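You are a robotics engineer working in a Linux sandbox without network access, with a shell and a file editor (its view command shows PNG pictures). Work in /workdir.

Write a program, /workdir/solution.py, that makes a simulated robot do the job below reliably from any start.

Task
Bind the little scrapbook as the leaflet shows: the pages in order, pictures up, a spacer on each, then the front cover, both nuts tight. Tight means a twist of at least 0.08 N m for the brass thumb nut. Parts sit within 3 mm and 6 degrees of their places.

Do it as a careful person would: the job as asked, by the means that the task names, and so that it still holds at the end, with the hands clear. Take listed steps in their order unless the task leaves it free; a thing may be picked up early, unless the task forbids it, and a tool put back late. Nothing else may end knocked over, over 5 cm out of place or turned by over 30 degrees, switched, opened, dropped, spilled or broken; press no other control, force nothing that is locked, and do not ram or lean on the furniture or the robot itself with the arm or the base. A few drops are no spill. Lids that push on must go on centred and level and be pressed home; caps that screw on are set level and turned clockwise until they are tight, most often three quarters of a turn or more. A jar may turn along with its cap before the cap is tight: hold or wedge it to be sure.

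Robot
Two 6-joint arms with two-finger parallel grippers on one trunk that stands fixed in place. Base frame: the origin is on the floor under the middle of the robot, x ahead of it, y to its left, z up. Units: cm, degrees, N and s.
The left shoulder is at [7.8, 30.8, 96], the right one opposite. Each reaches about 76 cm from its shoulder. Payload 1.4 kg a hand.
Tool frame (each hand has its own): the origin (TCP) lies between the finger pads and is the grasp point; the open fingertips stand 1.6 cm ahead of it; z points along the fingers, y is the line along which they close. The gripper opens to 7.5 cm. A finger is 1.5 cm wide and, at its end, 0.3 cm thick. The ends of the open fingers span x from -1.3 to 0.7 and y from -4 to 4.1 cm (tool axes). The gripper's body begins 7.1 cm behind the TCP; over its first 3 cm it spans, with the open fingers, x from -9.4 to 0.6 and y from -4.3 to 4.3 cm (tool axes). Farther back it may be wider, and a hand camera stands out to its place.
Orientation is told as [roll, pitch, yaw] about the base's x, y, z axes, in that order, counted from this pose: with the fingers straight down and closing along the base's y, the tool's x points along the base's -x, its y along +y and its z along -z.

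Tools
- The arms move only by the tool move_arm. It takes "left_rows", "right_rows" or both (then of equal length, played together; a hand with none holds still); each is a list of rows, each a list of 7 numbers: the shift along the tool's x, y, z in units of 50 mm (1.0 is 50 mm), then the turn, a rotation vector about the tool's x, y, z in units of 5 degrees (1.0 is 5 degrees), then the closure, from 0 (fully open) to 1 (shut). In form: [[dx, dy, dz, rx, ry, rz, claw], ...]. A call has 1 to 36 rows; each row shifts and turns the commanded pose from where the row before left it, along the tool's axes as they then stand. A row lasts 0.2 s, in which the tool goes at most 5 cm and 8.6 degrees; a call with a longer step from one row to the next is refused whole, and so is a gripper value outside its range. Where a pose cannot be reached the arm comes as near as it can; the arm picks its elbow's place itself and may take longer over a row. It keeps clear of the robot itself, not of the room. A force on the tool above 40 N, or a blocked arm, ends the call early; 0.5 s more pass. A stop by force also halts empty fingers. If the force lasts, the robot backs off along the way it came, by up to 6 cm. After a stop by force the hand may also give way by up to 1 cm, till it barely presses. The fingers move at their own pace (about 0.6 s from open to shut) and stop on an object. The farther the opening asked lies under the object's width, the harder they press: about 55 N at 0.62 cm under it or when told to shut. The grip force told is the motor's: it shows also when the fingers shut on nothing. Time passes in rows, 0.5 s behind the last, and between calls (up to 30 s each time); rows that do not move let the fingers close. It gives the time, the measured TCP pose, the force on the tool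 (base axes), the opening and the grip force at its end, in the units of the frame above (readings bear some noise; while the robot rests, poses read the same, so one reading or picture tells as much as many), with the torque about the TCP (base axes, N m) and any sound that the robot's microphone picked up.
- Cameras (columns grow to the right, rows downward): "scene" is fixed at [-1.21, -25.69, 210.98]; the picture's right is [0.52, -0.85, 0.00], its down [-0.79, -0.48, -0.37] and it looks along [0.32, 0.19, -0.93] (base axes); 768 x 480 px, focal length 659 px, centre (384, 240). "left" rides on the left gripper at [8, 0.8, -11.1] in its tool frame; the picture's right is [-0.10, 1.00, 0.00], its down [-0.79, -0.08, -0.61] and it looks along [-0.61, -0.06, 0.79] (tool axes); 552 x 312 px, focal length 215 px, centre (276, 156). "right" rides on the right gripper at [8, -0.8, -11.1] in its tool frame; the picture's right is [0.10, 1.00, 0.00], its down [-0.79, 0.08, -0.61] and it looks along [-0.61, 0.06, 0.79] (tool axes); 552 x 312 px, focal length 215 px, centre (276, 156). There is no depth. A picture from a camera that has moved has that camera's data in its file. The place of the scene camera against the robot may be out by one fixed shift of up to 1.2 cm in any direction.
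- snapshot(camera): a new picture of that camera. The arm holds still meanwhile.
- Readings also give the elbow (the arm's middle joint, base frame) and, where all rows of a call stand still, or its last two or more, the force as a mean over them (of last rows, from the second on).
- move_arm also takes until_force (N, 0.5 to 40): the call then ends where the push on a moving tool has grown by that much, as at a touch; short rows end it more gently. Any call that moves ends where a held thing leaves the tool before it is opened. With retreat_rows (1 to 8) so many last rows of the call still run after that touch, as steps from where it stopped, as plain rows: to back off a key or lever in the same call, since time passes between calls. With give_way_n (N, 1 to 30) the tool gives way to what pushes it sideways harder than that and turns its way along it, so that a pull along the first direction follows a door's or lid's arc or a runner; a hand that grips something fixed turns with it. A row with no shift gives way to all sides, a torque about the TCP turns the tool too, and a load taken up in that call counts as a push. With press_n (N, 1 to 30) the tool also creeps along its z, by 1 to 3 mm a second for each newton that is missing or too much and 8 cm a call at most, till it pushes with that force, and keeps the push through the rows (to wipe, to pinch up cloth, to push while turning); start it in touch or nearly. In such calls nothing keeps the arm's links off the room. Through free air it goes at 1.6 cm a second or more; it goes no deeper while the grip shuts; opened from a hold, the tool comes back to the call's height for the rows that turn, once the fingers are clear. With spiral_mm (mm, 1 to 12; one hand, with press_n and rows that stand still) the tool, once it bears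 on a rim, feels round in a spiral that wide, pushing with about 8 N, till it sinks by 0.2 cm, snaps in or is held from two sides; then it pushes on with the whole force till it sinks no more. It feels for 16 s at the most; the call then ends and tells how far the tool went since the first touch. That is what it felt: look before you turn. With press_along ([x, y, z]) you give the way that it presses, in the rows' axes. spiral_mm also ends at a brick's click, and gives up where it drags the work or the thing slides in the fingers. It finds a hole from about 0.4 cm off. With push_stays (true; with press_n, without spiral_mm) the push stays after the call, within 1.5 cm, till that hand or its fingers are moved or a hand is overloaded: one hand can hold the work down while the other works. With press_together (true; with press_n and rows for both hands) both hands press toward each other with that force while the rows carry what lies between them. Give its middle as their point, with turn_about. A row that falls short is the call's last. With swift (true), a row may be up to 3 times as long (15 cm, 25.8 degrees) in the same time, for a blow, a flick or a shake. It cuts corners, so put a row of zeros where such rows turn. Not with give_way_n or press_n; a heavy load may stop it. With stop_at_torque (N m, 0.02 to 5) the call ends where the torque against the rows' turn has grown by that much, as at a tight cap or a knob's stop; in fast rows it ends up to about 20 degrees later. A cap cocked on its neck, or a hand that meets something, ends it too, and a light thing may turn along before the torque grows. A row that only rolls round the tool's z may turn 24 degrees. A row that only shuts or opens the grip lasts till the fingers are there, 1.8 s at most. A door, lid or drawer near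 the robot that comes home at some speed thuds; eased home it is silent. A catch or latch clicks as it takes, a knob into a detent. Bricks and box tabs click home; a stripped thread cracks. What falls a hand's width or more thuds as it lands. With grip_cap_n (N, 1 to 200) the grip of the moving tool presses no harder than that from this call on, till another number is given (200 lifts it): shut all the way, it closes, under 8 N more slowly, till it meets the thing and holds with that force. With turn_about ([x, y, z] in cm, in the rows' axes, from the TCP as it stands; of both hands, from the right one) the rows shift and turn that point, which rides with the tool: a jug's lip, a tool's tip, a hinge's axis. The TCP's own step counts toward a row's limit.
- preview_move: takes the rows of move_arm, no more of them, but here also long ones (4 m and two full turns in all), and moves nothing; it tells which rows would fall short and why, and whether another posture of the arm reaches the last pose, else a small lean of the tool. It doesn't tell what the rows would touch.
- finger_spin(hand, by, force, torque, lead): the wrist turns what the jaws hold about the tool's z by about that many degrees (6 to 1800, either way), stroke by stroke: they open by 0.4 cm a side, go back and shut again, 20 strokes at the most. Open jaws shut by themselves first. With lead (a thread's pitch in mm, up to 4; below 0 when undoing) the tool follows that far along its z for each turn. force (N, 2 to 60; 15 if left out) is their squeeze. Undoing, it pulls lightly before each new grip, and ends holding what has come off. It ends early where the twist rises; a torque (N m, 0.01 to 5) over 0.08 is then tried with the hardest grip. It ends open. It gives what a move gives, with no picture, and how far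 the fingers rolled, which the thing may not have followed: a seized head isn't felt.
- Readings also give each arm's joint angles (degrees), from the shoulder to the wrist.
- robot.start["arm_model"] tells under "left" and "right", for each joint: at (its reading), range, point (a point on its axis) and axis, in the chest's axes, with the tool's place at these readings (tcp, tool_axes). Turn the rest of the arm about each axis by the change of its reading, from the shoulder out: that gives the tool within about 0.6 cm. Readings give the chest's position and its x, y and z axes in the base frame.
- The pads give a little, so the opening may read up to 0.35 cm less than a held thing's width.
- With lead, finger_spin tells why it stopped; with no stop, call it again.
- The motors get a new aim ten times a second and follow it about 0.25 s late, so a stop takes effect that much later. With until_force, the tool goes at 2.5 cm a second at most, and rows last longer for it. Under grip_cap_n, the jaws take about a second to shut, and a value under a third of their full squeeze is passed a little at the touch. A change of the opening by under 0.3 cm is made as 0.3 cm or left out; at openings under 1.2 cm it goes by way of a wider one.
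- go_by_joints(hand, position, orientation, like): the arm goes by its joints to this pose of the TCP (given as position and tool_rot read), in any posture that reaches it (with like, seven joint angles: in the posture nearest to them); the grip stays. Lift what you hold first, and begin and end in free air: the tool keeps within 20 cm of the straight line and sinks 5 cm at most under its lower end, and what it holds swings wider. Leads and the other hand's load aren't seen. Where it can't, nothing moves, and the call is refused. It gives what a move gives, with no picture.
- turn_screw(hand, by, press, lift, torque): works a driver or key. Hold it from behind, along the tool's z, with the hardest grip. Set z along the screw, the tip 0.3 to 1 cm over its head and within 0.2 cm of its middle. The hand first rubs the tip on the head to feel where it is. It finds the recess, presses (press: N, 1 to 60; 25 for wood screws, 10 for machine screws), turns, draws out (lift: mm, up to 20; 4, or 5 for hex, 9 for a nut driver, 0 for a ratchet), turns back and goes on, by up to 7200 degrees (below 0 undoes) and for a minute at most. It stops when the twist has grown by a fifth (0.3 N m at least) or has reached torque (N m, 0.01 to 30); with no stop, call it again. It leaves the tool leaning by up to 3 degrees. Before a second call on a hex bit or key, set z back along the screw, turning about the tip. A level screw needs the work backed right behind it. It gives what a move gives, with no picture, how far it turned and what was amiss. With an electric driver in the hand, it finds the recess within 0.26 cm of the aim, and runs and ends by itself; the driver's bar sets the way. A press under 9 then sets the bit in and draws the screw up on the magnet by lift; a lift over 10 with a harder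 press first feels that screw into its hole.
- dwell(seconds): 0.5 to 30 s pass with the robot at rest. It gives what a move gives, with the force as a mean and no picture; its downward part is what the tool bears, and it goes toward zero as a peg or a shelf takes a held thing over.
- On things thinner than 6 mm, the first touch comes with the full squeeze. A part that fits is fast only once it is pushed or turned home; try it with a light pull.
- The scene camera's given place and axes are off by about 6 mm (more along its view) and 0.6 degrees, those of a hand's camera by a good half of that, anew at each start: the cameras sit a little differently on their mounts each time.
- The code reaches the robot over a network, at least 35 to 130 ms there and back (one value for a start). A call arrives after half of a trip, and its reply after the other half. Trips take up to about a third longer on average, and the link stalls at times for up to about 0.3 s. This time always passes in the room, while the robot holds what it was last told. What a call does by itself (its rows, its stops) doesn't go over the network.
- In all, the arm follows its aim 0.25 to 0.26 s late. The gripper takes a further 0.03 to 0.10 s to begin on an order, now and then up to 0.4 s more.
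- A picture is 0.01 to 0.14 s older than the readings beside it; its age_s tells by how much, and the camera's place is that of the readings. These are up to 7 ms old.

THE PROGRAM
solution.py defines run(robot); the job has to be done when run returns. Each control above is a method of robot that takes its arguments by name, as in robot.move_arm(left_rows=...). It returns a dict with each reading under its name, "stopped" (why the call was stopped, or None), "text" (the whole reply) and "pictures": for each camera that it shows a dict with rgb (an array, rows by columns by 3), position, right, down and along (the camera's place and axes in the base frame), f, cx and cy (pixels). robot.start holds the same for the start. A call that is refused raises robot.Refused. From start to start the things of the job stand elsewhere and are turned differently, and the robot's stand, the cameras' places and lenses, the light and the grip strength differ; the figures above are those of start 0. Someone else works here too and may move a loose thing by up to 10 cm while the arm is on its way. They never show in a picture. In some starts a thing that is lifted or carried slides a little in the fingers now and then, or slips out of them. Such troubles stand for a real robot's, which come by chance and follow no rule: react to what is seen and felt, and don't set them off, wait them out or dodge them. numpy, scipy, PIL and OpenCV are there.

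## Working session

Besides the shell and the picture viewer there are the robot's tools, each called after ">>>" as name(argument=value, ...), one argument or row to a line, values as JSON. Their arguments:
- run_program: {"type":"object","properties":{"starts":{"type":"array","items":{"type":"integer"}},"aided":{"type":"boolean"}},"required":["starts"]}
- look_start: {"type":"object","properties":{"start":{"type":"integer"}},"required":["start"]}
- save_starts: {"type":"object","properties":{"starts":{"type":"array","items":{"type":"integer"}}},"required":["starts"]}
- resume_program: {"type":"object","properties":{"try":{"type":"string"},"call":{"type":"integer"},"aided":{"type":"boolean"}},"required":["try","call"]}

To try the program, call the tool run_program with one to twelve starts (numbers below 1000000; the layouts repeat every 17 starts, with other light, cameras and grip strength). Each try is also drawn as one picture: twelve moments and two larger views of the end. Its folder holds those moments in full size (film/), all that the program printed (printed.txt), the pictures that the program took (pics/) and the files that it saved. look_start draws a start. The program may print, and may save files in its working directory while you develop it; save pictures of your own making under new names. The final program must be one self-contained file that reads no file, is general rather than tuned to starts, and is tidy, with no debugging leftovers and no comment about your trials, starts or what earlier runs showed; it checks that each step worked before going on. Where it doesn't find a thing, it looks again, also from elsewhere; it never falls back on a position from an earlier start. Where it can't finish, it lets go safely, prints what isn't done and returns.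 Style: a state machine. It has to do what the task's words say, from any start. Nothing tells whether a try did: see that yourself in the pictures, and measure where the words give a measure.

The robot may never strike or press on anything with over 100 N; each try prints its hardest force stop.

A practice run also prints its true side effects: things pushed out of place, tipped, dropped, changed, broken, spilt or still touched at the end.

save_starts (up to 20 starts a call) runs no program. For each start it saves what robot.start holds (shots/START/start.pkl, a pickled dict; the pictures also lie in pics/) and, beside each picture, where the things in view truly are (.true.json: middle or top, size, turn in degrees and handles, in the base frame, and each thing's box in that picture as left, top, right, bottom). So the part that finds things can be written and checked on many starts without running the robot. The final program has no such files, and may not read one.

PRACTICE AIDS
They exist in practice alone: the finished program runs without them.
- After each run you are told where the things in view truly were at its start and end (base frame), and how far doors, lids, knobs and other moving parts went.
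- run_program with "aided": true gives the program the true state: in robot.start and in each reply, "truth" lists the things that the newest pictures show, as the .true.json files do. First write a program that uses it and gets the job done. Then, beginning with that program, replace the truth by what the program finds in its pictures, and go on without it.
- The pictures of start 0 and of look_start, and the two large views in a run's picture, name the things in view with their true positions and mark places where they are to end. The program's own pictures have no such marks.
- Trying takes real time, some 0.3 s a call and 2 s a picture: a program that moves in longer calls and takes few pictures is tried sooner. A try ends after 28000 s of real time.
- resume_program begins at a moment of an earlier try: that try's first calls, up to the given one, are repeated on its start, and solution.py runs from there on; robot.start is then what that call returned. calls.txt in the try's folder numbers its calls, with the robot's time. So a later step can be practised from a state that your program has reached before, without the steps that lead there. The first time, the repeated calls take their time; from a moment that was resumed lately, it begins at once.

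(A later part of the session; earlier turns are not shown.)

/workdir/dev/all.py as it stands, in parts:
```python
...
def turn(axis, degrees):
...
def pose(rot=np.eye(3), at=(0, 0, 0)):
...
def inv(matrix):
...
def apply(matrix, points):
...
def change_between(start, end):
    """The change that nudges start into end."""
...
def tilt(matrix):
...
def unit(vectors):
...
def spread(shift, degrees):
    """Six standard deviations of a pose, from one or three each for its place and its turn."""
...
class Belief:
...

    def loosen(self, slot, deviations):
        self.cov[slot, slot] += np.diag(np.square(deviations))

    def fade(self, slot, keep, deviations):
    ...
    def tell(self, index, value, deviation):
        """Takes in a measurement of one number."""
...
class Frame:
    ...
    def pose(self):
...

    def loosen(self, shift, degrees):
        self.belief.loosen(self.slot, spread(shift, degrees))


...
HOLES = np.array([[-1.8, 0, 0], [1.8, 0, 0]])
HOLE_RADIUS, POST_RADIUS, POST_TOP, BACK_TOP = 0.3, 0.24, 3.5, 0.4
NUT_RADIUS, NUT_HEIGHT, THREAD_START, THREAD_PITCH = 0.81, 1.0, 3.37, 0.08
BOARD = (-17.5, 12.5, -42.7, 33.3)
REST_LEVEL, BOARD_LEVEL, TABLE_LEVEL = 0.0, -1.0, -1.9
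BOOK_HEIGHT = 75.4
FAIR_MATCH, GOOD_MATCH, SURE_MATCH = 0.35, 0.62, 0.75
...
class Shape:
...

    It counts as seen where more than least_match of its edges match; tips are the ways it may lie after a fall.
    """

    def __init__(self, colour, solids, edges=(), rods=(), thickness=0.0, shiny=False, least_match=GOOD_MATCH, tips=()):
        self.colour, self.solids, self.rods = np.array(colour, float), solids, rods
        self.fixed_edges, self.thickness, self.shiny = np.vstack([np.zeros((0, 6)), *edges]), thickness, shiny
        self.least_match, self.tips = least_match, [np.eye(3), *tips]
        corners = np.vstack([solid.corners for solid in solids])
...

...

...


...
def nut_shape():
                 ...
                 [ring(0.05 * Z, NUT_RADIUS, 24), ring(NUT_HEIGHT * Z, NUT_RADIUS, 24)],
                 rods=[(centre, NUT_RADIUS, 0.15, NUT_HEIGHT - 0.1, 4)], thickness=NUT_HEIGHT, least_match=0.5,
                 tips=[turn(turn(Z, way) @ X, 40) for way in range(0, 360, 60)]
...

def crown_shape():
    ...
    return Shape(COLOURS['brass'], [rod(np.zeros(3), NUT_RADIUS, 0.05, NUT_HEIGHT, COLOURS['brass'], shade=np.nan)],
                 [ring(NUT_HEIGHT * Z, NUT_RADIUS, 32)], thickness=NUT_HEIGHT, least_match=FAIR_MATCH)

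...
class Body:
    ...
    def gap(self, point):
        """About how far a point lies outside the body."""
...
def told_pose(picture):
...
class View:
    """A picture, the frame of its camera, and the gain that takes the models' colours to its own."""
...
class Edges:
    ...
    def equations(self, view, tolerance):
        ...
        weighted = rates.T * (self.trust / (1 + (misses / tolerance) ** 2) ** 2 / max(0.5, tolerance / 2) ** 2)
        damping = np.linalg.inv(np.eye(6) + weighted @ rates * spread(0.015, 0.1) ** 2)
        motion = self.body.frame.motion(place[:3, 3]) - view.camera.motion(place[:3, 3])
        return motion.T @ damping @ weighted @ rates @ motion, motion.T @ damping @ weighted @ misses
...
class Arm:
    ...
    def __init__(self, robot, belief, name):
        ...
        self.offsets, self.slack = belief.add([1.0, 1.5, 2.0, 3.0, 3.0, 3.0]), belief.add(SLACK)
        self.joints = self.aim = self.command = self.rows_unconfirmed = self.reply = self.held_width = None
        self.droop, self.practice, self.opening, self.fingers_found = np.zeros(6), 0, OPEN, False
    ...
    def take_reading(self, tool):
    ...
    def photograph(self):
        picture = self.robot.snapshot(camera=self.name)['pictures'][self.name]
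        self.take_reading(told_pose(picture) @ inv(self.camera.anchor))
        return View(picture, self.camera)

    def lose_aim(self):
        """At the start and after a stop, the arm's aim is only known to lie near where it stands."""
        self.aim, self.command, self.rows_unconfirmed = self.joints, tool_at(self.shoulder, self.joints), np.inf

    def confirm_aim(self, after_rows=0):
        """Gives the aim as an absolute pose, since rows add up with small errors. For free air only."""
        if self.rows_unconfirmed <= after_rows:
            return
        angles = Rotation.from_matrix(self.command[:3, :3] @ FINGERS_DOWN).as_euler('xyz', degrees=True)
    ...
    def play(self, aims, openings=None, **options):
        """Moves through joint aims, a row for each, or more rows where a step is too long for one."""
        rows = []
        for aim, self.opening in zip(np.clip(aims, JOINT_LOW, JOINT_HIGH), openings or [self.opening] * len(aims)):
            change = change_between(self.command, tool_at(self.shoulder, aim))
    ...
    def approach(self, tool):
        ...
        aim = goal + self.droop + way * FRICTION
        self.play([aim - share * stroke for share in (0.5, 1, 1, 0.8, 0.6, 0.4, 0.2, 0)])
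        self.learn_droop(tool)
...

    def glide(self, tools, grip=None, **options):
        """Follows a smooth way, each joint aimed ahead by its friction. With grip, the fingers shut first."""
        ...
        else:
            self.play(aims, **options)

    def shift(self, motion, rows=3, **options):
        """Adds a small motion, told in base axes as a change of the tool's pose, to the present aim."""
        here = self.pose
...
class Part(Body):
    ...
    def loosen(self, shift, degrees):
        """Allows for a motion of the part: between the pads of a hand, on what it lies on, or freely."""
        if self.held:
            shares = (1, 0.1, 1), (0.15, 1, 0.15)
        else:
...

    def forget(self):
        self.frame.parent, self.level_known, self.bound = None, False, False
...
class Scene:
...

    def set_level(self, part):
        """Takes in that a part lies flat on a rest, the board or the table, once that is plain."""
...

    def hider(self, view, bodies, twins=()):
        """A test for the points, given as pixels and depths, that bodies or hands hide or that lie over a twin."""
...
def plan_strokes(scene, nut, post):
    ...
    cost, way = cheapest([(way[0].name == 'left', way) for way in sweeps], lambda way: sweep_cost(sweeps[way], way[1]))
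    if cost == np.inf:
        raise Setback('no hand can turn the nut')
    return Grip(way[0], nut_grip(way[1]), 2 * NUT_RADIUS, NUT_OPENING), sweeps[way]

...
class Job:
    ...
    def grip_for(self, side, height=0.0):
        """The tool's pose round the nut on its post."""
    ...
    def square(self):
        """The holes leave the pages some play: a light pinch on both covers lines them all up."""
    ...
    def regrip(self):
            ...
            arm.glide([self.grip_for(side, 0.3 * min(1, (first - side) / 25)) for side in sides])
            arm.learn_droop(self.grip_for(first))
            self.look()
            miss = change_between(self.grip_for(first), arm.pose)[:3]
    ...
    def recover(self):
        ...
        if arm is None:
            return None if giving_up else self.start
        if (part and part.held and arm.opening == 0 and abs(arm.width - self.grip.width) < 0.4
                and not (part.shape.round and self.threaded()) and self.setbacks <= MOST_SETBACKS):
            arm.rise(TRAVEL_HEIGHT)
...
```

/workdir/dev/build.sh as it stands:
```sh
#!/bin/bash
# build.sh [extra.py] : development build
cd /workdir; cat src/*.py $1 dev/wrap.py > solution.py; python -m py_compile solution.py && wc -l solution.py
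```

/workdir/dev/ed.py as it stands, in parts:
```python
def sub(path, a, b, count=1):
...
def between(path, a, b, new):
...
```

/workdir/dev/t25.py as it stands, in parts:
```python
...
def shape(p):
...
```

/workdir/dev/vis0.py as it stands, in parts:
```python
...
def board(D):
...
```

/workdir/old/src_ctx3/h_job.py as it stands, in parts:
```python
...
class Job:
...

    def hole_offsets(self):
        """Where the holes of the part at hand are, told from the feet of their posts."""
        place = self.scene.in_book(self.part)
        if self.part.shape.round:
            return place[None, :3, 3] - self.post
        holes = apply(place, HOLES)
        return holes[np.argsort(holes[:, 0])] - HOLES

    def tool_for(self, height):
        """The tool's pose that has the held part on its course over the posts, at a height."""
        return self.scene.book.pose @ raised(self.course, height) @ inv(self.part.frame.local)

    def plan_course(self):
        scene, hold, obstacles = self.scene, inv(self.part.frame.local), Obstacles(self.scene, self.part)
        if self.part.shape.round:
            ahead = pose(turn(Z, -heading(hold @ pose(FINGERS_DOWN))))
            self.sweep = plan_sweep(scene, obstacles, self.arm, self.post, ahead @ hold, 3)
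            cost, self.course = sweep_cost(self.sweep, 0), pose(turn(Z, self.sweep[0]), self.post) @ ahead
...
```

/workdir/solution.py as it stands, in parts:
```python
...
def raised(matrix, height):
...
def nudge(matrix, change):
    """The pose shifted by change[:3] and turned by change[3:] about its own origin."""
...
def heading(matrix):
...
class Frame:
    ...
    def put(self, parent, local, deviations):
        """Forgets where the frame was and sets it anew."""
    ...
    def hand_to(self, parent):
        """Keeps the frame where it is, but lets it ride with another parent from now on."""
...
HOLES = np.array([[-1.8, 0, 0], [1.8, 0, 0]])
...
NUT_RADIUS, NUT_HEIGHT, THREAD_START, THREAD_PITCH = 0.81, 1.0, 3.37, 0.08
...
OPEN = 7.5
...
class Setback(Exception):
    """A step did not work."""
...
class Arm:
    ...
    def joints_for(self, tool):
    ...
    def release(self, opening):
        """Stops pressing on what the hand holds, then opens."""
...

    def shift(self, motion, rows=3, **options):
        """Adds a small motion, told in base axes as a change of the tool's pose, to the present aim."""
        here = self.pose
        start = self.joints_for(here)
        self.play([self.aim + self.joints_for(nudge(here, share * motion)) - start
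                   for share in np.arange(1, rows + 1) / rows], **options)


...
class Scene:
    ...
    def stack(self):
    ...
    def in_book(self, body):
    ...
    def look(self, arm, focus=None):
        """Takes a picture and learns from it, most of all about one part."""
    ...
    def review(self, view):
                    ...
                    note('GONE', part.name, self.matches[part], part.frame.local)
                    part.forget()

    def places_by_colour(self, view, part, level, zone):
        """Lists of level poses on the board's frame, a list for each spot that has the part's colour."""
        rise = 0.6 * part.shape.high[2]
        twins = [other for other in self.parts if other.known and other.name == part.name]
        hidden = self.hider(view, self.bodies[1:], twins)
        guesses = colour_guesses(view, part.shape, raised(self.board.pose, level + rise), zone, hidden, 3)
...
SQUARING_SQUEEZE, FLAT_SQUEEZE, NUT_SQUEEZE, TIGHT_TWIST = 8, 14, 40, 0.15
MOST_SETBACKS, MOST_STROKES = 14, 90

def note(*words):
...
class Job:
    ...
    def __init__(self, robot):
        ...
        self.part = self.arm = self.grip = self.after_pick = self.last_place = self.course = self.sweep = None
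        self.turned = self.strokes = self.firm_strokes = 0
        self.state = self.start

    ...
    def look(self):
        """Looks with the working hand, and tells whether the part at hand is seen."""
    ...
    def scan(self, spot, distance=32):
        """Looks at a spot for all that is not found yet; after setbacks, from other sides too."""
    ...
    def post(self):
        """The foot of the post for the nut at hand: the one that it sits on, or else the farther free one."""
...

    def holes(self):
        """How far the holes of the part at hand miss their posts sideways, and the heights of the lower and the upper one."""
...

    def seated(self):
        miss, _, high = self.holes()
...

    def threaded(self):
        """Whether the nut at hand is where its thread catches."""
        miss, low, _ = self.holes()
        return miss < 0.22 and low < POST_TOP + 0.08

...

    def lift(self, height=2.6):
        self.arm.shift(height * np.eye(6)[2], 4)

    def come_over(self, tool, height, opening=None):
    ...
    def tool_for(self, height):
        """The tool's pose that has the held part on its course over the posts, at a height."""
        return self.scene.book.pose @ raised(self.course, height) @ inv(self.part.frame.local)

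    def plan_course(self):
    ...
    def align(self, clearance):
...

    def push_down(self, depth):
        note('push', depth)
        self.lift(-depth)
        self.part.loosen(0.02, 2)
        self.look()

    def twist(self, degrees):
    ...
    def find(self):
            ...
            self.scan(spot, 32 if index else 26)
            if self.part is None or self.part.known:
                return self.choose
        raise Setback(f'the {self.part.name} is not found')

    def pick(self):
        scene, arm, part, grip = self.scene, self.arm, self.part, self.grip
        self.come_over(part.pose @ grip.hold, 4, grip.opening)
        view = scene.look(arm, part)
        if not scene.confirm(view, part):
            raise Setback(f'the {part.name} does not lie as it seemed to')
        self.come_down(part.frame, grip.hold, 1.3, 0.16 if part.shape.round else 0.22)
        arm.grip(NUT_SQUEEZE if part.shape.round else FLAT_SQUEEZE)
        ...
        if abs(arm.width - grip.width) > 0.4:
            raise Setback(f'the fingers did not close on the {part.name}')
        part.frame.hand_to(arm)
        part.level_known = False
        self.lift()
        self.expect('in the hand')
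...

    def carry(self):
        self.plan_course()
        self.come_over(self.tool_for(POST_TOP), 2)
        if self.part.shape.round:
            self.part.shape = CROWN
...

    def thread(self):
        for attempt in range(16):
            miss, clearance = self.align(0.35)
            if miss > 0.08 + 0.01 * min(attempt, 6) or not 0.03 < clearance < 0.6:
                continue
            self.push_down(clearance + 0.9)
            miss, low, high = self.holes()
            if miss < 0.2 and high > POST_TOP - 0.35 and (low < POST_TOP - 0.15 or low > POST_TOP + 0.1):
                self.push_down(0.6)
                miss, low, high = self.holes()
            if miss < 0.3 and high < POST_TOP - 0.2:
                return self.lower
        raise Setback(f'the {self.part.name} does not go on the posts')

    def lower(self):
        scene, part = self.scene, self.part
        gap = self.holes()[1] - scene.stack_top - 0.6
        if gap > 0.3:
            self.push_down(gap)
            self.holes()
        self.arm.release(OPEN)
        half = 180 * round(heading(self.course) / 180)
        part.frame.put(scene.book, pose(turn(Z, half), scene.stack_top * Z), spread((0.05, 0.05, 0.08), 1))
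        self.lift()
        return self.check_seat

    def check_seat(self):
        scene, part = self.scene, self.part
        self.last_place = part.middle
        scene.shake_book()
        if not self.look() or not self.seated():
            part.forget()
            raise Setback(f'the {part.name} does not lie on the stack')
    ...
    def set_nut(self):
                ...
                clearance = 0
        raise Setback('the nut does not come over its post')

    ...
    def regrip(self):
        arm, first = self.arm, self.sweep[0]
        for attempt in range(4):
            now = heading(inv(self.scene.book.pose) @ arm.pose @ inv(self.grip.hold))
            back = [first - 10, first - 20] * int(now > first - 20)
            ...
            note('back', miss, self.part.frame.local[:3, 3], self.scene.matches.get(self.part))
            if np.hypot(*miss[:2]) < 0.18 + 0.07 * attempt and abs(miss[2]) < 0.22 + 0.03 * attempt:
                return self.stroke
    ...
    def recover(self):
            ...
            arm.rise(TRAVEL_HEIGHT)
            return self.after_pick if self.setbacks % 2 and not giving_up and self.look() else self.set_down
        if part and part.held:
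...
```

```bash
cd /workdir; f(){ awk -v a=$2 -v b=$3 '$1>=a && $1<=b' runs/$1/notes.txt | sed 's/\b0\././g' | cut -c1-130 | awk '{ $2=""; print }'; }; f 026_start200034 136 160; echo ......; f 026_start200034 362 384; echo ......; f 026_start200034 516 540
```

```text
136  course .06 [.00 .00 .00 -1.00 .00 .00] None
136  STATE thread spacer
138  holes [-.04 .15 3.83] .00 .82 1.00
140  holes [-.08 -.00 3.90] .01 .89 .60
140  push 1.29
142  holes [-.08 .10 2.66] .00 .89 1.30
142  STATE lower spacer
142  holes [-.08 .10 2.66] .00 .89 1.30
142  push .96
144  holes [-.08 .10 2.59] .00 .87 6.60
146  STATE check_seat spacer
147  SETBACK the spacer does not lie on the stack
147  STATE recover spacer
150  STATE find spacer
152  FOUND spacer 1.00 [-.01 .03 2.43 -.52 -.54 .12] .86 9
152  scan True []
152  STATE choose spacer
152  holes [-.01 .03 2.43] .03 1.00 -1.30
152  grip left carry [-.00 .19 1.58 123.47 123.47 -7.94] 5.60 7.50
152  STATE pick spacer
157  hover [.06 .18 .05] .83
159  down [.08 .17 -.02] .91
......
362  squared [-.06 .03 .01 -.19 -.04 .87] [-.03 .01 2.49 .28 -.02 -.15] .95
362  STATE choose None
363  grip right carry [-.27 -.15 2.09 -41.66 159.90 5.55] 1.63 4.03
363  STATE pick nut
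366  merit -.02 .00 .81 .04 False
366  SETBACK the nut does not lie as it seemed to
366  STATE recover nut
369  STATE find nut
371  FOUND nut 1.00 [6.70 -34.91 -1.06 -5.71 1.65 -4.58] 6.09 19
371  FOUND nut 1.00 [6.99 -34.94 -1.42 -6.40 -1.01 -4.12] 6.65 19
371  scan True []
371  STATE choose nut
371  SETBACK no hand can reach for the nut
371  STATE recover nut
374  STATE find nut
376  FOUND nut 1.00 [6.65 -34.93 -.91 -5.75 3.22 -4.06] 6.71 19
376  FOUND nut 1.00 [6.72 -34.95 -1.03 -6.90 2.39 -3.20] 7.45 19
376  scan True []
376  STATE choose nut
376  grip right carry [-.57 -.15 1.96 -21.81 149.51 5.66] 1.63 4.03
376  STATE pick nut
379  merit .84 .91 .70 .11 False
381  hover [.23 .38 .18] 1.00
383  hover [-.00 -.01 -.04] .98
......
516  holes [-.07 -.08 3.29] .00 .43 1.80
518  STATE reach_nut nut
518  strokes right (145.0, -35.0) 10.00 [-1.80 .00 3.37 .00 .00 .00]
522  STATE regrip nut
524  back [.03 -.19 .19] [-1.80 -.01 3.31] .84
526  back [-.14 -.29 -.01] [-1.80 -.01 3.30] .91
528  back [-.17 -.35 -.07] [-1.80 -.01 3.30] .88
530  back [-.08 -.16 .32] [-1.80 -.01 3.29] .88
530  SETBACK the fingers do not come round the nut
530  STATE recover nut
533  STATE find nut
536  scan True []
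536  STATE choose nut
536  STATE reach_nut nut
537  strokes right (145.0, -35.0) 10.00 [-1.80 -.01 3.29 -.16 -.82 .00]
```

```bash
cd /workdir; python dev/tr.py 026_start200025 132 245 'spacer' | sed 's/\b0\././g' | awk '{ $2=""; print }' | sed -E 's/strip [0-9.]+ [-0-9.]+ 76.2 y[-0-9]+ t[0-9]+//' | cut -c1-150
```

```text
135  hover [-.07 -.03 .07] .92 | strip 49.4 -.3 76.1 y-92 t0
137  down [-.05 -.10 -.01] .99 | strip 49.4 -.3 76.1 y-92 t0
139  shut 5.58 11.40 [-8.03 -23.67 -.01 -.46 .06 .28] 1.00 | strip 49.4 -.3 76.1 y-92 t0
141  lifted 5.58 [.00 .23 -.21 .71 .32 .30] .95 | strip 49.4 -.3 76.1 y-92 t0 strip 40.7 -24.1 76.9 y-90 t2
146  holes [.08 .00 3.65] .01 .73 .20 | strip 49.4 -.3 76.1 y-92 t0 strip 49.6 -.3 79.2 y-90 t0
148  holes [-.06 -.09 3.50] .01 .83 -.40 | strip 49.4 -.3 76.1 y-92 t0 strip 49.5 -.4 79.1 y-90 t0
150  holes [.19 .07 4.10] .01 .79 .60 | strip 49.4 -.3 76.1 y-92 t0 strip 49.7 -.3 79.7 y-90 t0
152  holes [.25 .06 4.30] .02 .79 1.80 | strip 49.4 -.3 76.1 y-92 t0 strip 49.8 -.3 79.9 y-90 t1
154  holes [.20 -.03 3.92] .01 .77 .30 | strip 49.4 -.3 76.1 y-92 t0 strip 49.7 -.4 79.5 y-90 t1
156  holes [.12 .10 4.09] .00 .78 .40 | strip 49.4 -.3 76.1 y-92 t0 strip 49.6 -.3 79.7 y-90 t1
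158  holes [.13 .01 4.00] .02 .77 .00 | strip 49.4 -.3 76.1 y-92 t0 strip 49.6 -.3 79.6 y-90 t1
158  push 1.39 | strip 49.4 -.3 76.1 y-92 t0 strip 49.6 -.3 79.6 y-90 t1
160  holes [.21 .14 3.46] .03 .80 5.90 | strip 49.4 -.3 76.1 y-92 t0 strip 49.7 -.2 79.0 y-90 t1
162  holes [.22 .01 3.95] .00 .79 -.60 | strip 49.5 -.3 76.1 y-92 t0 strip 49.7 -.3 79.5 y-90 t1
164  holes [.10 -.00 3.74] .00 .76 1.00 | strip 49.5 -.3 76.1 y-92 t0 strip 49.6 -.3 79.3 y-90 t1
164  push 1.14 | strip 49.5 -.3 76.1 y-92 t0 strip 49.6 -.3 79.3 y-90 t1
166  holes [.18 .11 3.44] .02 .78 5.90 | strip 49.5 -.3 76.1 y-92 t0 strip 49.7 -.3 79.0 y-90 t1
168  holes [.22 -.02 4.13] .01 .79 .20 | strip 49.5 -.3 76.1 y-92 t0 strip 49.7 -.4 79.7 y-90 t1
170  holes [.16 .02 3.85] .02 .77 .60 | strip 49.5 -.3 76.1 y-92 t0 strip 49.7 -.3 79.4 y-90 t1
172  holes [.17 .10 3.98] .02 .80 .30 | strip 49.5 -.3 76.1 y-92 t0 strip 49.7 -.3 79.6 y-90 t1
174  holes [.20 .09 4.12] .00 .79 .90 | strip 49.5 -.3 76.1 y-92 t0 strip 49.7 -.3 79.7 y-90 t1
176  holes [.10 .01 3.85] .01 .77 .50 | strip 49.5 -.3 76.1 y-92 t0 strip 49.6 -.4 79.4 y-90 t1
176  push 1.24 | strip 49.5 -.3 76.1 y-92 t0 strip 49.6 -.4 79.4 y-90 t1
178  holes [.18 .09 3.42] .01 .67 6.50 | strip 49.5 -.3 76.1 y-92 t0 strip 49.7 -.3 79.0 y-90 t1
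180  holes [.19 -.05 3.81] .01 .73 .80 | strip 49.5 -.3 76.1 y-92 t0 strip 49.7 -.4 79.4 y-90 t1
182  holes [.10 .01 3.77] .00 .77 .00 | strip 49.5 -.3 76.1 y-92 t0 strip 49.6 -.3 79.4 y-90 t1
182  push 1.17 | strip 49.5 -.3 76.1 y-92 t0 strip 49.6 -.3 79.4 y-90 t1
184  holes [.15 .08 3.41] .01 .67 4.20 | strip 49.5 -.3 76.1 y-92 t0 strip 49.7 -.3 79.0 y-90 t1
184  SETBACK the spacer does not go on the posts | strip 49.5 -.3 76.1 y-92 t0 strip 49.7 -.3 79.0 y-90 t1
192  holes [.06 .12 3.90] .00 .81 .30 | strip 49.5 -.3 76.1 y-92 t0 strip 49.6 -.2 79.5 y-90 t0
194  holes [.04 .06 3.57] .01 .84 1.00 | strip 49.5 -.3 76.1 y-92 t0 strip 49.6 -.3 79.2 y-90 t0
194  push .96 | strip 49.5 -.3 76.1 y-92 t0 strip 49.6 -.3 79.2 y-90 t0
196  holes [.02 .08 2.85] .01 .87 .20 | strip 49.5 -.3 76.1 y-92 t0 strip 49.6 -.3 78.5 y-90 t0
196  holes [.02 .08 2.85] .01 .87 .20 | strip 49.5 -.3 76.1 y-92 t0 strip 49.6 -.3 78.5 y-90 t0
196  push 1.15 | strip 49.5 -.3 76.1 y-92 t0 strip 49.6 -.3 78.5 y-90 t0
198  holes [.08 .14 2.52] .03 .71 4.70 | strip 49.5 -.3 76.1 y-92 t0 strip 49.6 -.2 78.1 y-90 t0
201  SETBACK the spacer does not lie on the stack | strip 49.5 -.3 76.1 y-92 t0 strip 49.6 -.2 78.1 y-90 t0
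206  FOUND spacer 1.00 [.10 .11 2.51 1.15 .09 .50] 1.06 9 | strip 49.5 -.3 76.1 y-92 t0 strip 49.6 -.2 78.1 y-90 t0
206  holes [.10 .11 2.51] .01 1.00 .40 | strip 49.5 -.3 76.1 y-92 t0 strip 49.6 -.2 78.1 y-90 t0
206  grip right carry [-.00 -.36 1.55 -117.02 117.02 19.52] 5.60 7.50 | strip 49.5 -.3 76.1 y-92 t0 strip 49.6 -.2 78.1 y-90 t0
211  hover [-.27 .21 -.14] .98 | strip 49.5 -.3 76.1 y-92 t0 strip 49.6 -.2 78.1 y-90 t0
213  hover [-.16 -.05 .08] .95 | strip 49.5 -.3 76.1 y-92 t0 strip 49.6 -.2 78.1 y-90 t0
215  down [-.11 -.02 -.18] .98 | strip 49.5 -.3 76.1 y-92 t0 strip 49.6 -.2 78.1 y-90 t0
217  down [-.12 -.04 -.05] .94 | strip 49.5 -.3 76.1 y-92 t0 strip 49.6 -.2 78.1 y-90 t0
219  shut 4.03 9.80 [.08 .09 2.56 -.01 .17 .48] .28 | strip 49.4 -.3 76.1 y-92 t0 strip 49.5 -.3 76.7 y-89 t0
219  SETBACK the fingers did not close on the spacer | strip 49.4 -.3 76.1 y-92 t0 strip 49.5 -.3 76.7 y-89 t0
224  FOLLOWED spacer .16 .72 [-.57 -.49 -.51 .00 .06 .02] | strip 49.4 -.3 76.1 y-92 t0 strip 49.5 -.3 76.7 y-89 t0
224  holes [-.50 -.40 2.05] .22 .72 1.20 | strip 49.4 -.3 76.1 y-92 t0 strip 49.5 -.3 76.7 y-89 t0
224  grip right carry [.01 -.46 1.52 -114.06 114.06 24.22] 5.60 7.50 | strip 49.4 -.3 76.1 y-92 t0 strip 49.5 -.3 76.7 y-89 t0
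227  FOLLOWED spacer .26 .88 [.41 -.14 -.33 -.05 -.01 .01] | strip 49.4 -.3 76.1 y-92 t0 strip 49.5 -.3 76.7 y-89 t0
229  FOLLOWED spacer .74 .98 [.07 .32 -.33 .01 -.09 -.08] | strip 49.4 -.3 76.1 y-92 t0 strip 49.5 -.3 76.7 y-89 t0
229  hover [-.37 .53 -.48] .98 | strip 49.4 -.3 76.1 y-92 t0 strip 49.5 -.3 76.7 y-89 t0
231  hover [-.20 .08 -.40] .93 | strip 49.4 -.3 76.1 y-92 t0 strip 49.5 -.3 76.7 y-89 t0
233  hover [-.07 .04 .09] .96 | strip 49.4 -.3 76.1 y-92 t0 strip 49.5 -.3 76.7 y-89 t0
235  down [-.07 -.03 -.12] 1.00 | strip 49.4 -.3 76.1 y-92 t0 strip 49.5 -.3 76.7 y-89 t0
237  shut 5.61 11.60 [-.07 -.01 1.14 -.24 -1.17 -.84] .98 |  strip 49.4 -.3 76.7 y-89 t0
239  lifted 5.61 [.00 -.02 -.28 .11 -.36 -.38] .86 | strip 49.3 -.3 76.7 y-91 t1 strip 49.3 -.3 77.2 y-89 t1
244  holes [.26 -.19 3.99] .00 .97 2.30 | strip 49.7 -.5 79.0 y-92 t1 strip 49.7 -.6 79.5 y-89 t1
```

```bash
cd /workdir; for r in runs/026*; do awk -v r=$(basename $r) '/ STATE /{st=$4; nm=$5; if(st=="thread") printf "\n%s %s %s:", substr(r,10),$1,nm} st=="thread" && /push/{ if($4!="0.60") p=1; next} /holes/{ gsub(/[][]/,""); if(p){printf " (%.0f,%.0f)+(%.0f,%.0f)%s", x*100,y*100,($4-x)*100,($5-y)*100, ($6>3.25?"F":""); p=0}; x=$4;y=$5 }' $r/notes.txt; done | cut -c1-220
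```

```text
200025 32 blue: (-5,1)+(0,2)
200025 64 spacer: (3,-2)+(6,7)
200025 108 yellow: (11,4)+(3,7)F (-11,-3)+(5,1)
200025 144 spacer: (13,1)+(8,13)F (10,-0)+(8,11)F (10,1)+(8,8)F (10,1)+(5,7)F
200025 190 spacer: (4,6)+(-2,2)
200025 242 spacer: (9,-1)+(-18,10)
200025 274 green: (-6,4)+(5,2)
200025 306 spacer: (13,-0)+(1,9)F (12,1)+(1,6)F (4,-10)+(4,15)
200025 352 pink: (-1,-4)+(-7,12)
200025 376 spacer: (8,-6)+(7,6)F (11,2)+(7,6)F (-3,9)+(4,4)
200025 435 front: (-0,5)+(-3,0)
200030 33 blue: (-14,1)+(-7,-2)F (-0,2)+(-4,10)
200030 86 spacer: (-1,1)+(-6,3)
200030 118 yellow: (5,10)+(5,-3)
200030 156 spacer: (2,3)+(-6,-2)
200030 184 green: (-1,-5)+(-3,14)
200030 220 spacer: (0,-5)+(8,11)
200030 246 pink: (4,-5)+(15,-7)F (11,4)+(4,4)F
200030 288 spacer: (-3,-5)+(10,10)
200030 317 front: (1,6)+(9,5)F (-2,8)+(3,0)F
200030 359 front: (3,-6)+(-4,1)
200032 30 blue:
200032 58 blue: (-0,8)+(-36,10) (-5,-7)+(-36,9) (1,-4)+(-35,12) (10,-4)+(-44,14) (-9,9)+(-30,12) (2,-7)+(-31,11)
200032 128 blue: (2,-4)+(-47,19) (-9,0)+(-38,11) (-7,0)+(-37,14) (-10,5)+(-39,8) (-3,-6)+(-40,15) (-1,-5)+(-48,9) (-9,-1)+(-34,15) (-11,7)+(-52,20) (2,-1)+(-25,6)
200032 223 blue: (-1,-2)+(-37,15) (2,-4)+(-36,10) (3,-3)+(-39,8) (-8,8)+(-28,-2) (-3,5)+(-34,-1) (-7,-1)+(-29,13) (11,5)+(-56,14) (2,8)+(-28,1)
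200032 311 blue: (-5,-6)+(-14,19)
200032 349 blue: (8,-3)+(-40,9) (6,4)+(-36,14) (2,-3)+(-35,16) (2,4)+(-42,13) (-3,8)+(-33,6) (-5,2)+(-43,15) (-0,10)+(-45,14) (9,-2)+(-45,11) (-10,8)+(-22,3) (-11,-7)+(-24,11)
200032 434 blue: (-7,-2)+(-17,10)
200034 30 blue: (-3,-1)+(6,8)
200034 63 spacer: (-2,8)+(9,-6)
200034 109 yellow: (2,3)+(7,7)
200034 136 spacer: (-8,-0)+(0,10)
200034 166 spacer: (2,6)+(-3,4)
200034 193 green: (-3,-3)+(0,-1)
200034 219 spacer: (2,-6)+(-10,-5)F (-3,3)+(-6,-3)F (-9,5)+(-5,-6)F (-0,11)+(-8,4)
200034 271 pink: (-5,3)+(4,6)
200034 304 spacer: (1,-6)+(-2,5)F (-8,-1)+(4,-6)
200034 338 front: (3,-8)+(-4,16)
```

```bash
cd /workdir; cat dev/ed.py; cp -r src old/src_ctx5; cat > /tmp/e1.py <<'EOF'
exec(open('/workdir/dev/ed.py').read())
# --- droop is learnt from the picture's reading
sub('e_arm', "self.joints = self.aim = self.command = self.rows_unconfirmed = self.reply = self.held_width = None",
    "self.joints = self.aim = self.goal = self.command = self.rows_unconfirmed = self.reply = self.held_width = None")
sub('e_arm', """        self.take_reading(told_pose(picture) @ inv(self.camera.anchor))
        return View(picture, self.camera)
""", """        self.take_reading(told_pose(picture) @ inv(self.camera.anchor))
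        if self.goal is not None:
            self.learn_droop()
        return View(picture, self.camera)

    def learn_droop(self):
        \"\"\"Corrects later aims by how far the joints have stayed off their goal; the more tries at a place, the less.\"\"\"
        self.practice += 1
        self.droop = np.clip(self.droop + max(0.3, 0.7 / self.practice) * (self.goal - self.joints), -2, 2)
        self.goal = None
""")
sub('e_arm', "        rows = []\n        for aim,", "        rows, self.goal = [], None\n        for aim,")
between('e_arm', "        self.play([aim - share * stroke for share in (0.5, 1, 1, 0.8", "    def glide(",
"""        self.play([aim - share * stroke for share in (0.5, 1, *np.linspace(1, 0, 9) ** 2)])
        self.goal = goal

""")
sub('e_arm', """        else:
            self.play(aims, **options)
""", """        else:
            self.play(aims, **options)
            self.goal = goals[-1]
""")
sub('h_job', "            arm.learn_droop(self.grip_for(first))\n", "")
# --- a nut's size tells little of its distance
sub('b_belief', """    def loosen(self, slot, deviations):
        self.cov[slot, slot] += np.diag(np.square(deviations))
""", """    def loosen(self, slot, deviations, axes=np.eye(3)):
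        motions = np.kron(np.eye(2), axes) * deviations
        self.cov[slot, slot] += motions @ motions.T
""")
sub('b_belief', """    def loosen(self, shift, degrees):
        self.belief.loosen(self.slot, spread(shift, degrees))
""", """    def loosen(self, shift, degrees, axes=np.eye(3)):
        self.belief.loosen(self.slot, spread(shift, degrees), axes)
""")
between('f_scene', "        if self.held:\n            shares", "    def forget(self):",
"""        degrees = degrees * (0.2 if self.shape.round else 1)
        if self.held:
            self.frame.loosen(0, np.multiply(degrees, (0.15, 1, 0.15)))
            if self.shape.round:
                self.frame.loosen(np.multiply(shift, (0.2, 0.2, 1)), 0, self.frame.parent.pose[:3, :3].T)
            else:
                self.frame.loosen(np.multiply(shift, (1, 0.1, 1)), 0)
        elif self.level_known:
            self.frame.loosen((shift, shift, 0), (0, 0, degrees))
        else:
            self.frame.loosen(shift, degrees)

""")
sub('d_vision', """        damping = np.linalg.inv(np.eye(6) + weighted @ rates * spread(0.015, 0.1) ** 2)
""", """        nearer = np.r_[self.body.shape.size_doubt * (view.eye - self.body.middle), 0, 0, 0]
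        damping = np.linalg.inv(np.eye(6) + weighted @ rates @ (np.diag(spread(0.015, 0.1) ** 2) + np.outer(nearer, nearer)))
""")
sub('c_models', """    It counts as seen where more than least_match of its edges match; tips are the ways it may lie after a fall.
""", """    It counts as seen where more than least_match of its edges match; tips are the ways it may lie after a fall;
    size_doubt is the share by which it may look larger or smaller than it is.
""")
sub('c_models', "thickness=0.0, shiny=False, least_match=GOOD_MATCH, tips=()):", "thickness=0.0, shiny=False,\n                 least_match=GOOD_MATCH, tips=(), size_doubt=0.0):")
sub('c_models', "self.least_match, self.tips = least_match, [np.eye(3), *tips]", "self.least_match, self.tips, self.size_doubt = least_match, [np.eye(3), *tips], size_doubt")
sub('c_models', "thickness=NUT_HEIGHT, least_match=0.5,", "thickness=NUT_HEIGHT, least_match=0.5, size_doubt=0.05,")
sub('c_models', "thickness=NUT_HEIGHT, least_match=FAIR_MATCH)", "thickness=NUT_HEIGHT, least_match=FAIR_MATCH, size_doubt=0.3)")
sub('c_models', "HOLE_RADIUS, POST_RADIUS, POST_TOP, BACK_TOP = 0.3, 0.24, 3.5, 0.4", "HOLE_RADIUS, POST_RADIUS, POST_TOP, POST_SHOULDER, BACK_TOP = 0.3, 0.24, 3.5, 2.5, 0.4")
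between('f_scene', "    def set_level(self, part):", "    def hider(",
'''    def bears(self, nut, foot):
        """Whether a nut can stand with its foot at a point on the board's frame: on something, and not in anything."""
        under, inside = (min(body.gap(apply(self.board.pose, foot + rise * Z)) for body in self.bodies if body is not nut)
                         for rise in (-0.1, 0.45))
        return under < 0.3 and inside > 0.25

    def set_level(self, part):
        """Takes in that a part lies flat on a rest, the board, the table or the book, once only one can be meant."""
        place, slot, is_nut = part.frame.local, part.frame.slot, part.shape.round
        slant, doubts = 90 * round(tilt(place) / 90) * is_nut, self.belief.cov[slot, slot][2, :3]
        floor = place[2, 3] - {0: 0, 90: NUT_RADIUS, 180: NUT_HEIGHT + 0.05}[slant]
        foot = np.r_[apply(place, part.shape.middle)[:2], floor]
        if is_nut:
            levels = [level for level in (*LEVELS, self.stack_top) if abs(level - floor) < 0.3 + 2.5 * np.sqrt(doubts[2])
                      and self.bears(part, foot + (level - floor) * doubts / doubts[2])]
        else:
            levels = [level for level in LEVELS if abs(level - floor) < 0.2 and doubts[2] < 0.12 ** 2]
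        if len(levels) == 1 and abs(tilt(place) - slant) < (15 if is_nut else 3):
            part.frame.anchor = pose(turn(unit(np.cross(Z, place[:3, 2])), slant - tilt(place)) @ place[:3, :3], place[:3, 3])
            self.belief.mean[slot] = change_between(part.frame.anchor, place)
            self.belief.tell(slot.start + 2, levels[0] - floor, 0.02)
            for index in (slot.start + 3, slot.start + 4):
                self.belief.tell(index, 0, np.radians(0.3))
            part.level_known = True

''')
sub('c_models', "REST_LEVEL, BOARD_LEVEL, TABLE_LEVEL = 0.0, -1.0, -1.9", "REST_LEVEL, BOARD_LEVEL, TABLE_LEVEL = LEVELS = 0.0, -1.0, -1.9")
EOF
python /tmp/e1.py; grep -n "set_level" src/*.py
```

```text
def sub(path, a, b, count=1):
    path='/workdir/src/'+path if '/' not in path else path
    s=open(path).read()
    assert a in s, (path, a)
    open(path,'w').write(s.replace(a,b,count))
def between(path, a, b, new):
    path='/workdir/src/'+path if '/' not in path else path
    s=open(path).read(); i=s.index(a); j=s.index(b,i+1) if b else len(s)
    open(path,'w').write(s[:i]+new+s[j:])
src/f_scene.py:180:                self.set_level(part)
src/f_scene.py:197:    def set_level(self, part):Traceback (most recent call last):
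  File "/tmp/e1.py", line 3, in <module>
    sub('e_arm', "self.joints = self.aim = self.command = self.rows_unconfirmed = self.reply = self.held_width = None",
    ~~~^^^^^^^^^^^^^^^^^^^^^^^^^^^^^^^^^^^^^^^^^^^^^^^^^^^^^^^^^^^^^^^^^^^^^^^^^^^^^^^^^^^^^^^^^^^^^^^^^^^^^^^^^^^^^^^^
        "self.joints = self.aim = self.goal = self.command = self.rows_unconfirmed = self.reply = self.held_width = None")
        ^^^^^^^^^^^^^^^^^^^^^^^^^^^^^^^^^^^^^^^^^^^^^^^^^^^^^^^^^^^^^^^^^^^^^^^^^^^^^^^^^^^^^^^^^^^^^^^^^^^^^^^^^^^^^^^^^^
  File "<string>", line 3, in sub
FileNotFoundError: [Errno 2] No such file or directory: '/workdir/src/e_arm'
```

```bash
cd /workdir; sed -i "s#path='/workdir/src/'+path if '/' not in path else path#path='/workdir/src/'+path.replace('.py','')+'.py' if '/' not in path else path#" dev/ed.py; python /tmp/e1.py; cat > /tmp/e2.py <<'EOF'
exec(open('/workdir/dev/ed.py').read())
sub('h_job', "        self.turned = self.strokes = self.firm_strokes = 0\n", "        self.drift, self.turned, self.strokes, self.firm_strokes = np.zeros(3), 0, 0, 0\n")
between('h_job', "    def holes(self):", "    def seated(self):",
'''    def hole_offsets(self):
        """Where the holes of the part at hand are, each told from the foot of its post."""
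        place = self.scene.in_book(self.part)
        if self.part.shape.round:
            return place[None, :3, 3] - self.post
        return np.array(sorted(apply(place, HOLES), key=lambda hole: hole[0])) - HOLES

    def off_middle(self):
        return self.hole_offsets().mean(0) * (1, 1, 0)

    def holes(self, aside=0):
        """How far the holes miss their posts sideways, and the heights of the lower and the upper one."""
        offsets = self.hole_offsets() + aside
        note('holes', offsets.mean(0), offsets[:, 2].max() - offsets[:, 2].min(), self.scene.matches.get(self.part), self.arm.reply[self.arm.name + '_contact_force'][2])
        return np.hypot(*offsets[:, :2].T).max(), offsets[:, 2].min(), offsets[:, 2].max()

''')
sub('h_job', """    def threaded(self):
""", """    def on_posts(self):
        miss, _, high = self.holes()
        return miss < 0.3 and high < POST_TOP - 0.2

    def threaded(self):
""")
sub('h_job', """    def lift(self, height=2.6):
        self.arm.shift(height * np.eye(6)[2], 4)
""", """    def lift(self, height=2.6):
        self.arm.shift(height * Z)
""")
sub('e_arm', '''    def shift(self, motion, rows=3, **options):
        """Adds a small motion, told in base axes as a change of the tool's pose, to the present aim."""
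        here = self.pose
        start = self.joints_for(here)
        self.play([self.aim + self.joints_for(nudge(here, share * motion)) - start
                   for share in np.arange(1, rows + 1) / rows], **options)
''', '''    def shift(self, by):
        """Adds a small shift, told in base axes, to the present aim."""
        here = self.pose
        start = self.joints_for(here)
        self.play([self.aim + self.joints_for(pose(at=share * by) @ here) - start for share in (0.25, 0.5, 0.75, 1)])
''')
sub('h_job', "        return self.scene.book.pose @ raised(self.course, height) @ inv(self.part.frame.local)",
    "        return self.scene.book.pose @ pose(at=height * Z - self.drift) @ self.course @ inv(self.part.frame.local)")
sub('h_job', "        miss, low, _ = self.holes()\n        return miss, low - POST_TOP", "        miss, low, _ = self.holes(self.drift)\n        return miss, low - POST_TOP")
sub('h_job', """    def push_down(self, depth):
        note('push', depth)
        self.lift(-depth)
        self.part.loosen(0.02, 2)
        self.look()
""", '''    def push_down(self, depth, aside=np.zeros(3)):
        note('push', depth, aside)
        self.arm.shift(self.scene.book.pose[:3, :3] @ aside - depth * Z)
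        self.part.loosen(0.02, 2)
        self.look()

    def learn_drift(self, before):
        """A push that has missed tells how the hand strays sideways on its way down."""
        self.drift = np.clip(0.4 * self.drift + 0.6 * (self.off_middle() - before), -0.12, 0.12)

    def gauge_nut(self):
        """Pictures tell badly how far the nut is from the camera; the height at which it meets the post tells it."""
        low, ray = self.holes()[1], self.part.middle - self.arm.camera.pose[:3, 3]
        if not THREAD_START - 0.18 < low < POST_TOP + 0.08:
            correction = self.arm.pose[:3, :3].T @ ray * np.clip(POST_TOP - 0.08 - low, -0.4, 0.4) / ray[2]
            self.part.frame.anchor = pose(at=correction) @ self.part.frame.anchor
''')
between('h_job', "    def thread(self):", "    def check_seat(self):",
'''    def thread(self):
        for attempt in range(MOST_ATTEMPTS):
            miss, clearance = self.align(0.35)
            if miss > 0.08 + 0.005 * min(attempt, 10) or not 0.03 < clearance < 0.6:
                continue
            before = self.off_middle()
            self.push_down(clearance + 0.9)
            miss, low, high = self.holes()
            if miss < 0.2 and high > POST_TOP - 0.35 and (low < POST_TOP - 0.15 or low > POST_TOP + 0.1):
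                self.push_down(0.6)
            if self.on_posts():
                return self.lower
            self.learn_drift(before)
        raise Setback(f'the {self.part.name} does not go on the posts')

    def lower(self):
        """Lets the part go just over the stack. Off the middle it hangs on the posts' shoulders, and is slid in."""
        scene, part = self.scene, self.part
        goal = scene.stack_top + (0.2 if self.setbacks else 0.6)
        if self.holes()[1] > goal + 0.25:
            self.push_down(self.holes()[1] - goal, -self.off_middle())
        for _ in range(3):
            if not max(goal + 0.25, POST_SHOULDER - 0.15) < self.holes()[1] < POST_SHOULDER + 0.2:
                break
            self.push_down(0.1, -2 * self.off_middle())
        half = 180 * round(heading(scene.in_book(part)) / 180)
        self.arm.release(OPEN)
        part.frame.put(scene.book, pose(turn(Z, half), scene.stack_top * Z), spread((0.05, 0.05, 0.08), 1))
        self.lift()
        return self.check_seat

''')
between('h_job', "        for attempt in range(16):\n            miss, clearance = self.align(0.6)", "        raise Setback('the nut does not come over its post')",
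'''        for attempt in range(MOST_ATTEMPTS):
            miss, clearance = self.align(0.6)
            if not self.threaded() and (miss > 0.06 + 0.005 * min(attempt, 10) or clearance > 0.8):
                continue
            before = self.off_middle()
            self.push_down(POST_TOP + clearance - THREAD_START + 0.6)
            if self.holes()[1] > POST_TOP + 0.08:
                self.push_down(0.6)
            if self.holes()[0] > 0.22:
                self.learn_drift(before)
            self.gauge_nut()
            if self.threaded():
                return self.start_thread
''')
sub('h_job', "MOST_SETBACKS, MOST_STROKES = 14, 90", "MOST_SETBACKS, MOST_ATTEMPTS, MOST_STROKES = 14, 24, 90")
sub('h_job', "        for attempt in range(4):\n            now", "        for attempt in range(8):\n            now")
sub('h_job', "< 0.18 + 0.07 * attempt and abs(miss[2]) < 0.22 + 0.03 * attempt:", "< min(0.18 + 0.07 * attempt, 0.4) and abs(miss[2]) < min(0.22 + 0.03 * attempt, 0.32):")
sub('h_job', """            raise Setback(f'the fingers did not close on the {part.name}')
        part.frame.hand_to(arm)
        part.level_known = False
""", """            part.forget()
            raise Setback(f'the fingers did not close on the {part.name}')
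        part.frame.hand_to(arm)
        part.level_known = False
        if not part.shape.round and self.on_posts():
            return self.lower
""")
sub('h_job', """    def carry(self):
        self.plan_course()
""", """    def carry(self):
        self.drift = np.zeros(3)
        self.plan_course()
""")
sub('h_job', """            if self.part is None or self.part.known:
                return self.choose
        raise Setback(f'the {self.part.name} is not found')
""", '''            if self.part is None or self.part.known:
                return self.inspect
        raise Setback(f'the {self.part.name} is not found')

    def inspect(self):
        """Looks from two more sides at a part that is not plainly lying flat, to tell its height."""
        for aside in (-6 * Y, 6 * Y):
            if self.part and self.part.frame.parent is self.scene.board and not self.part.level_known:
                self.scan(self.part.middle + aside, 24)
        return self.choose
''')
sub('h_job', "return self.after_pick if self.setbacks % 2 and not giving_up and self.look() else self.set_down", "return self.after_pick if self.setbacks % 3 and not giving_up and self.look() else self.set_down")
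EOF
python /tmp/e2.py; echo > dev/x.py; dev/build.sh dev/x.py; python -m pyflakes solution.py 2>/dev/null | head
```

```text
2067 solution.py
```

```bash
cd /workdir; cat > /tmp/e3.py <<'EOF'
exec(open('/workdir/dev/ed.py').read())
sub('h_job', """        if cost == np.inf:
            raise Setback(f'the posts are out""", """        if cost == np.inf:
            self.after_pick = self.set_down
            raise Setback(f'the posts are out""")
sub('h_job', """            return None if giving_up else self.start
""", """            return None if giving_up else self.start
        arm.play([arm.aim])
""")
EOF
python /tmp/e3.py; dev/build.sh dev/x.py
```

```text
2069 solution.py
```

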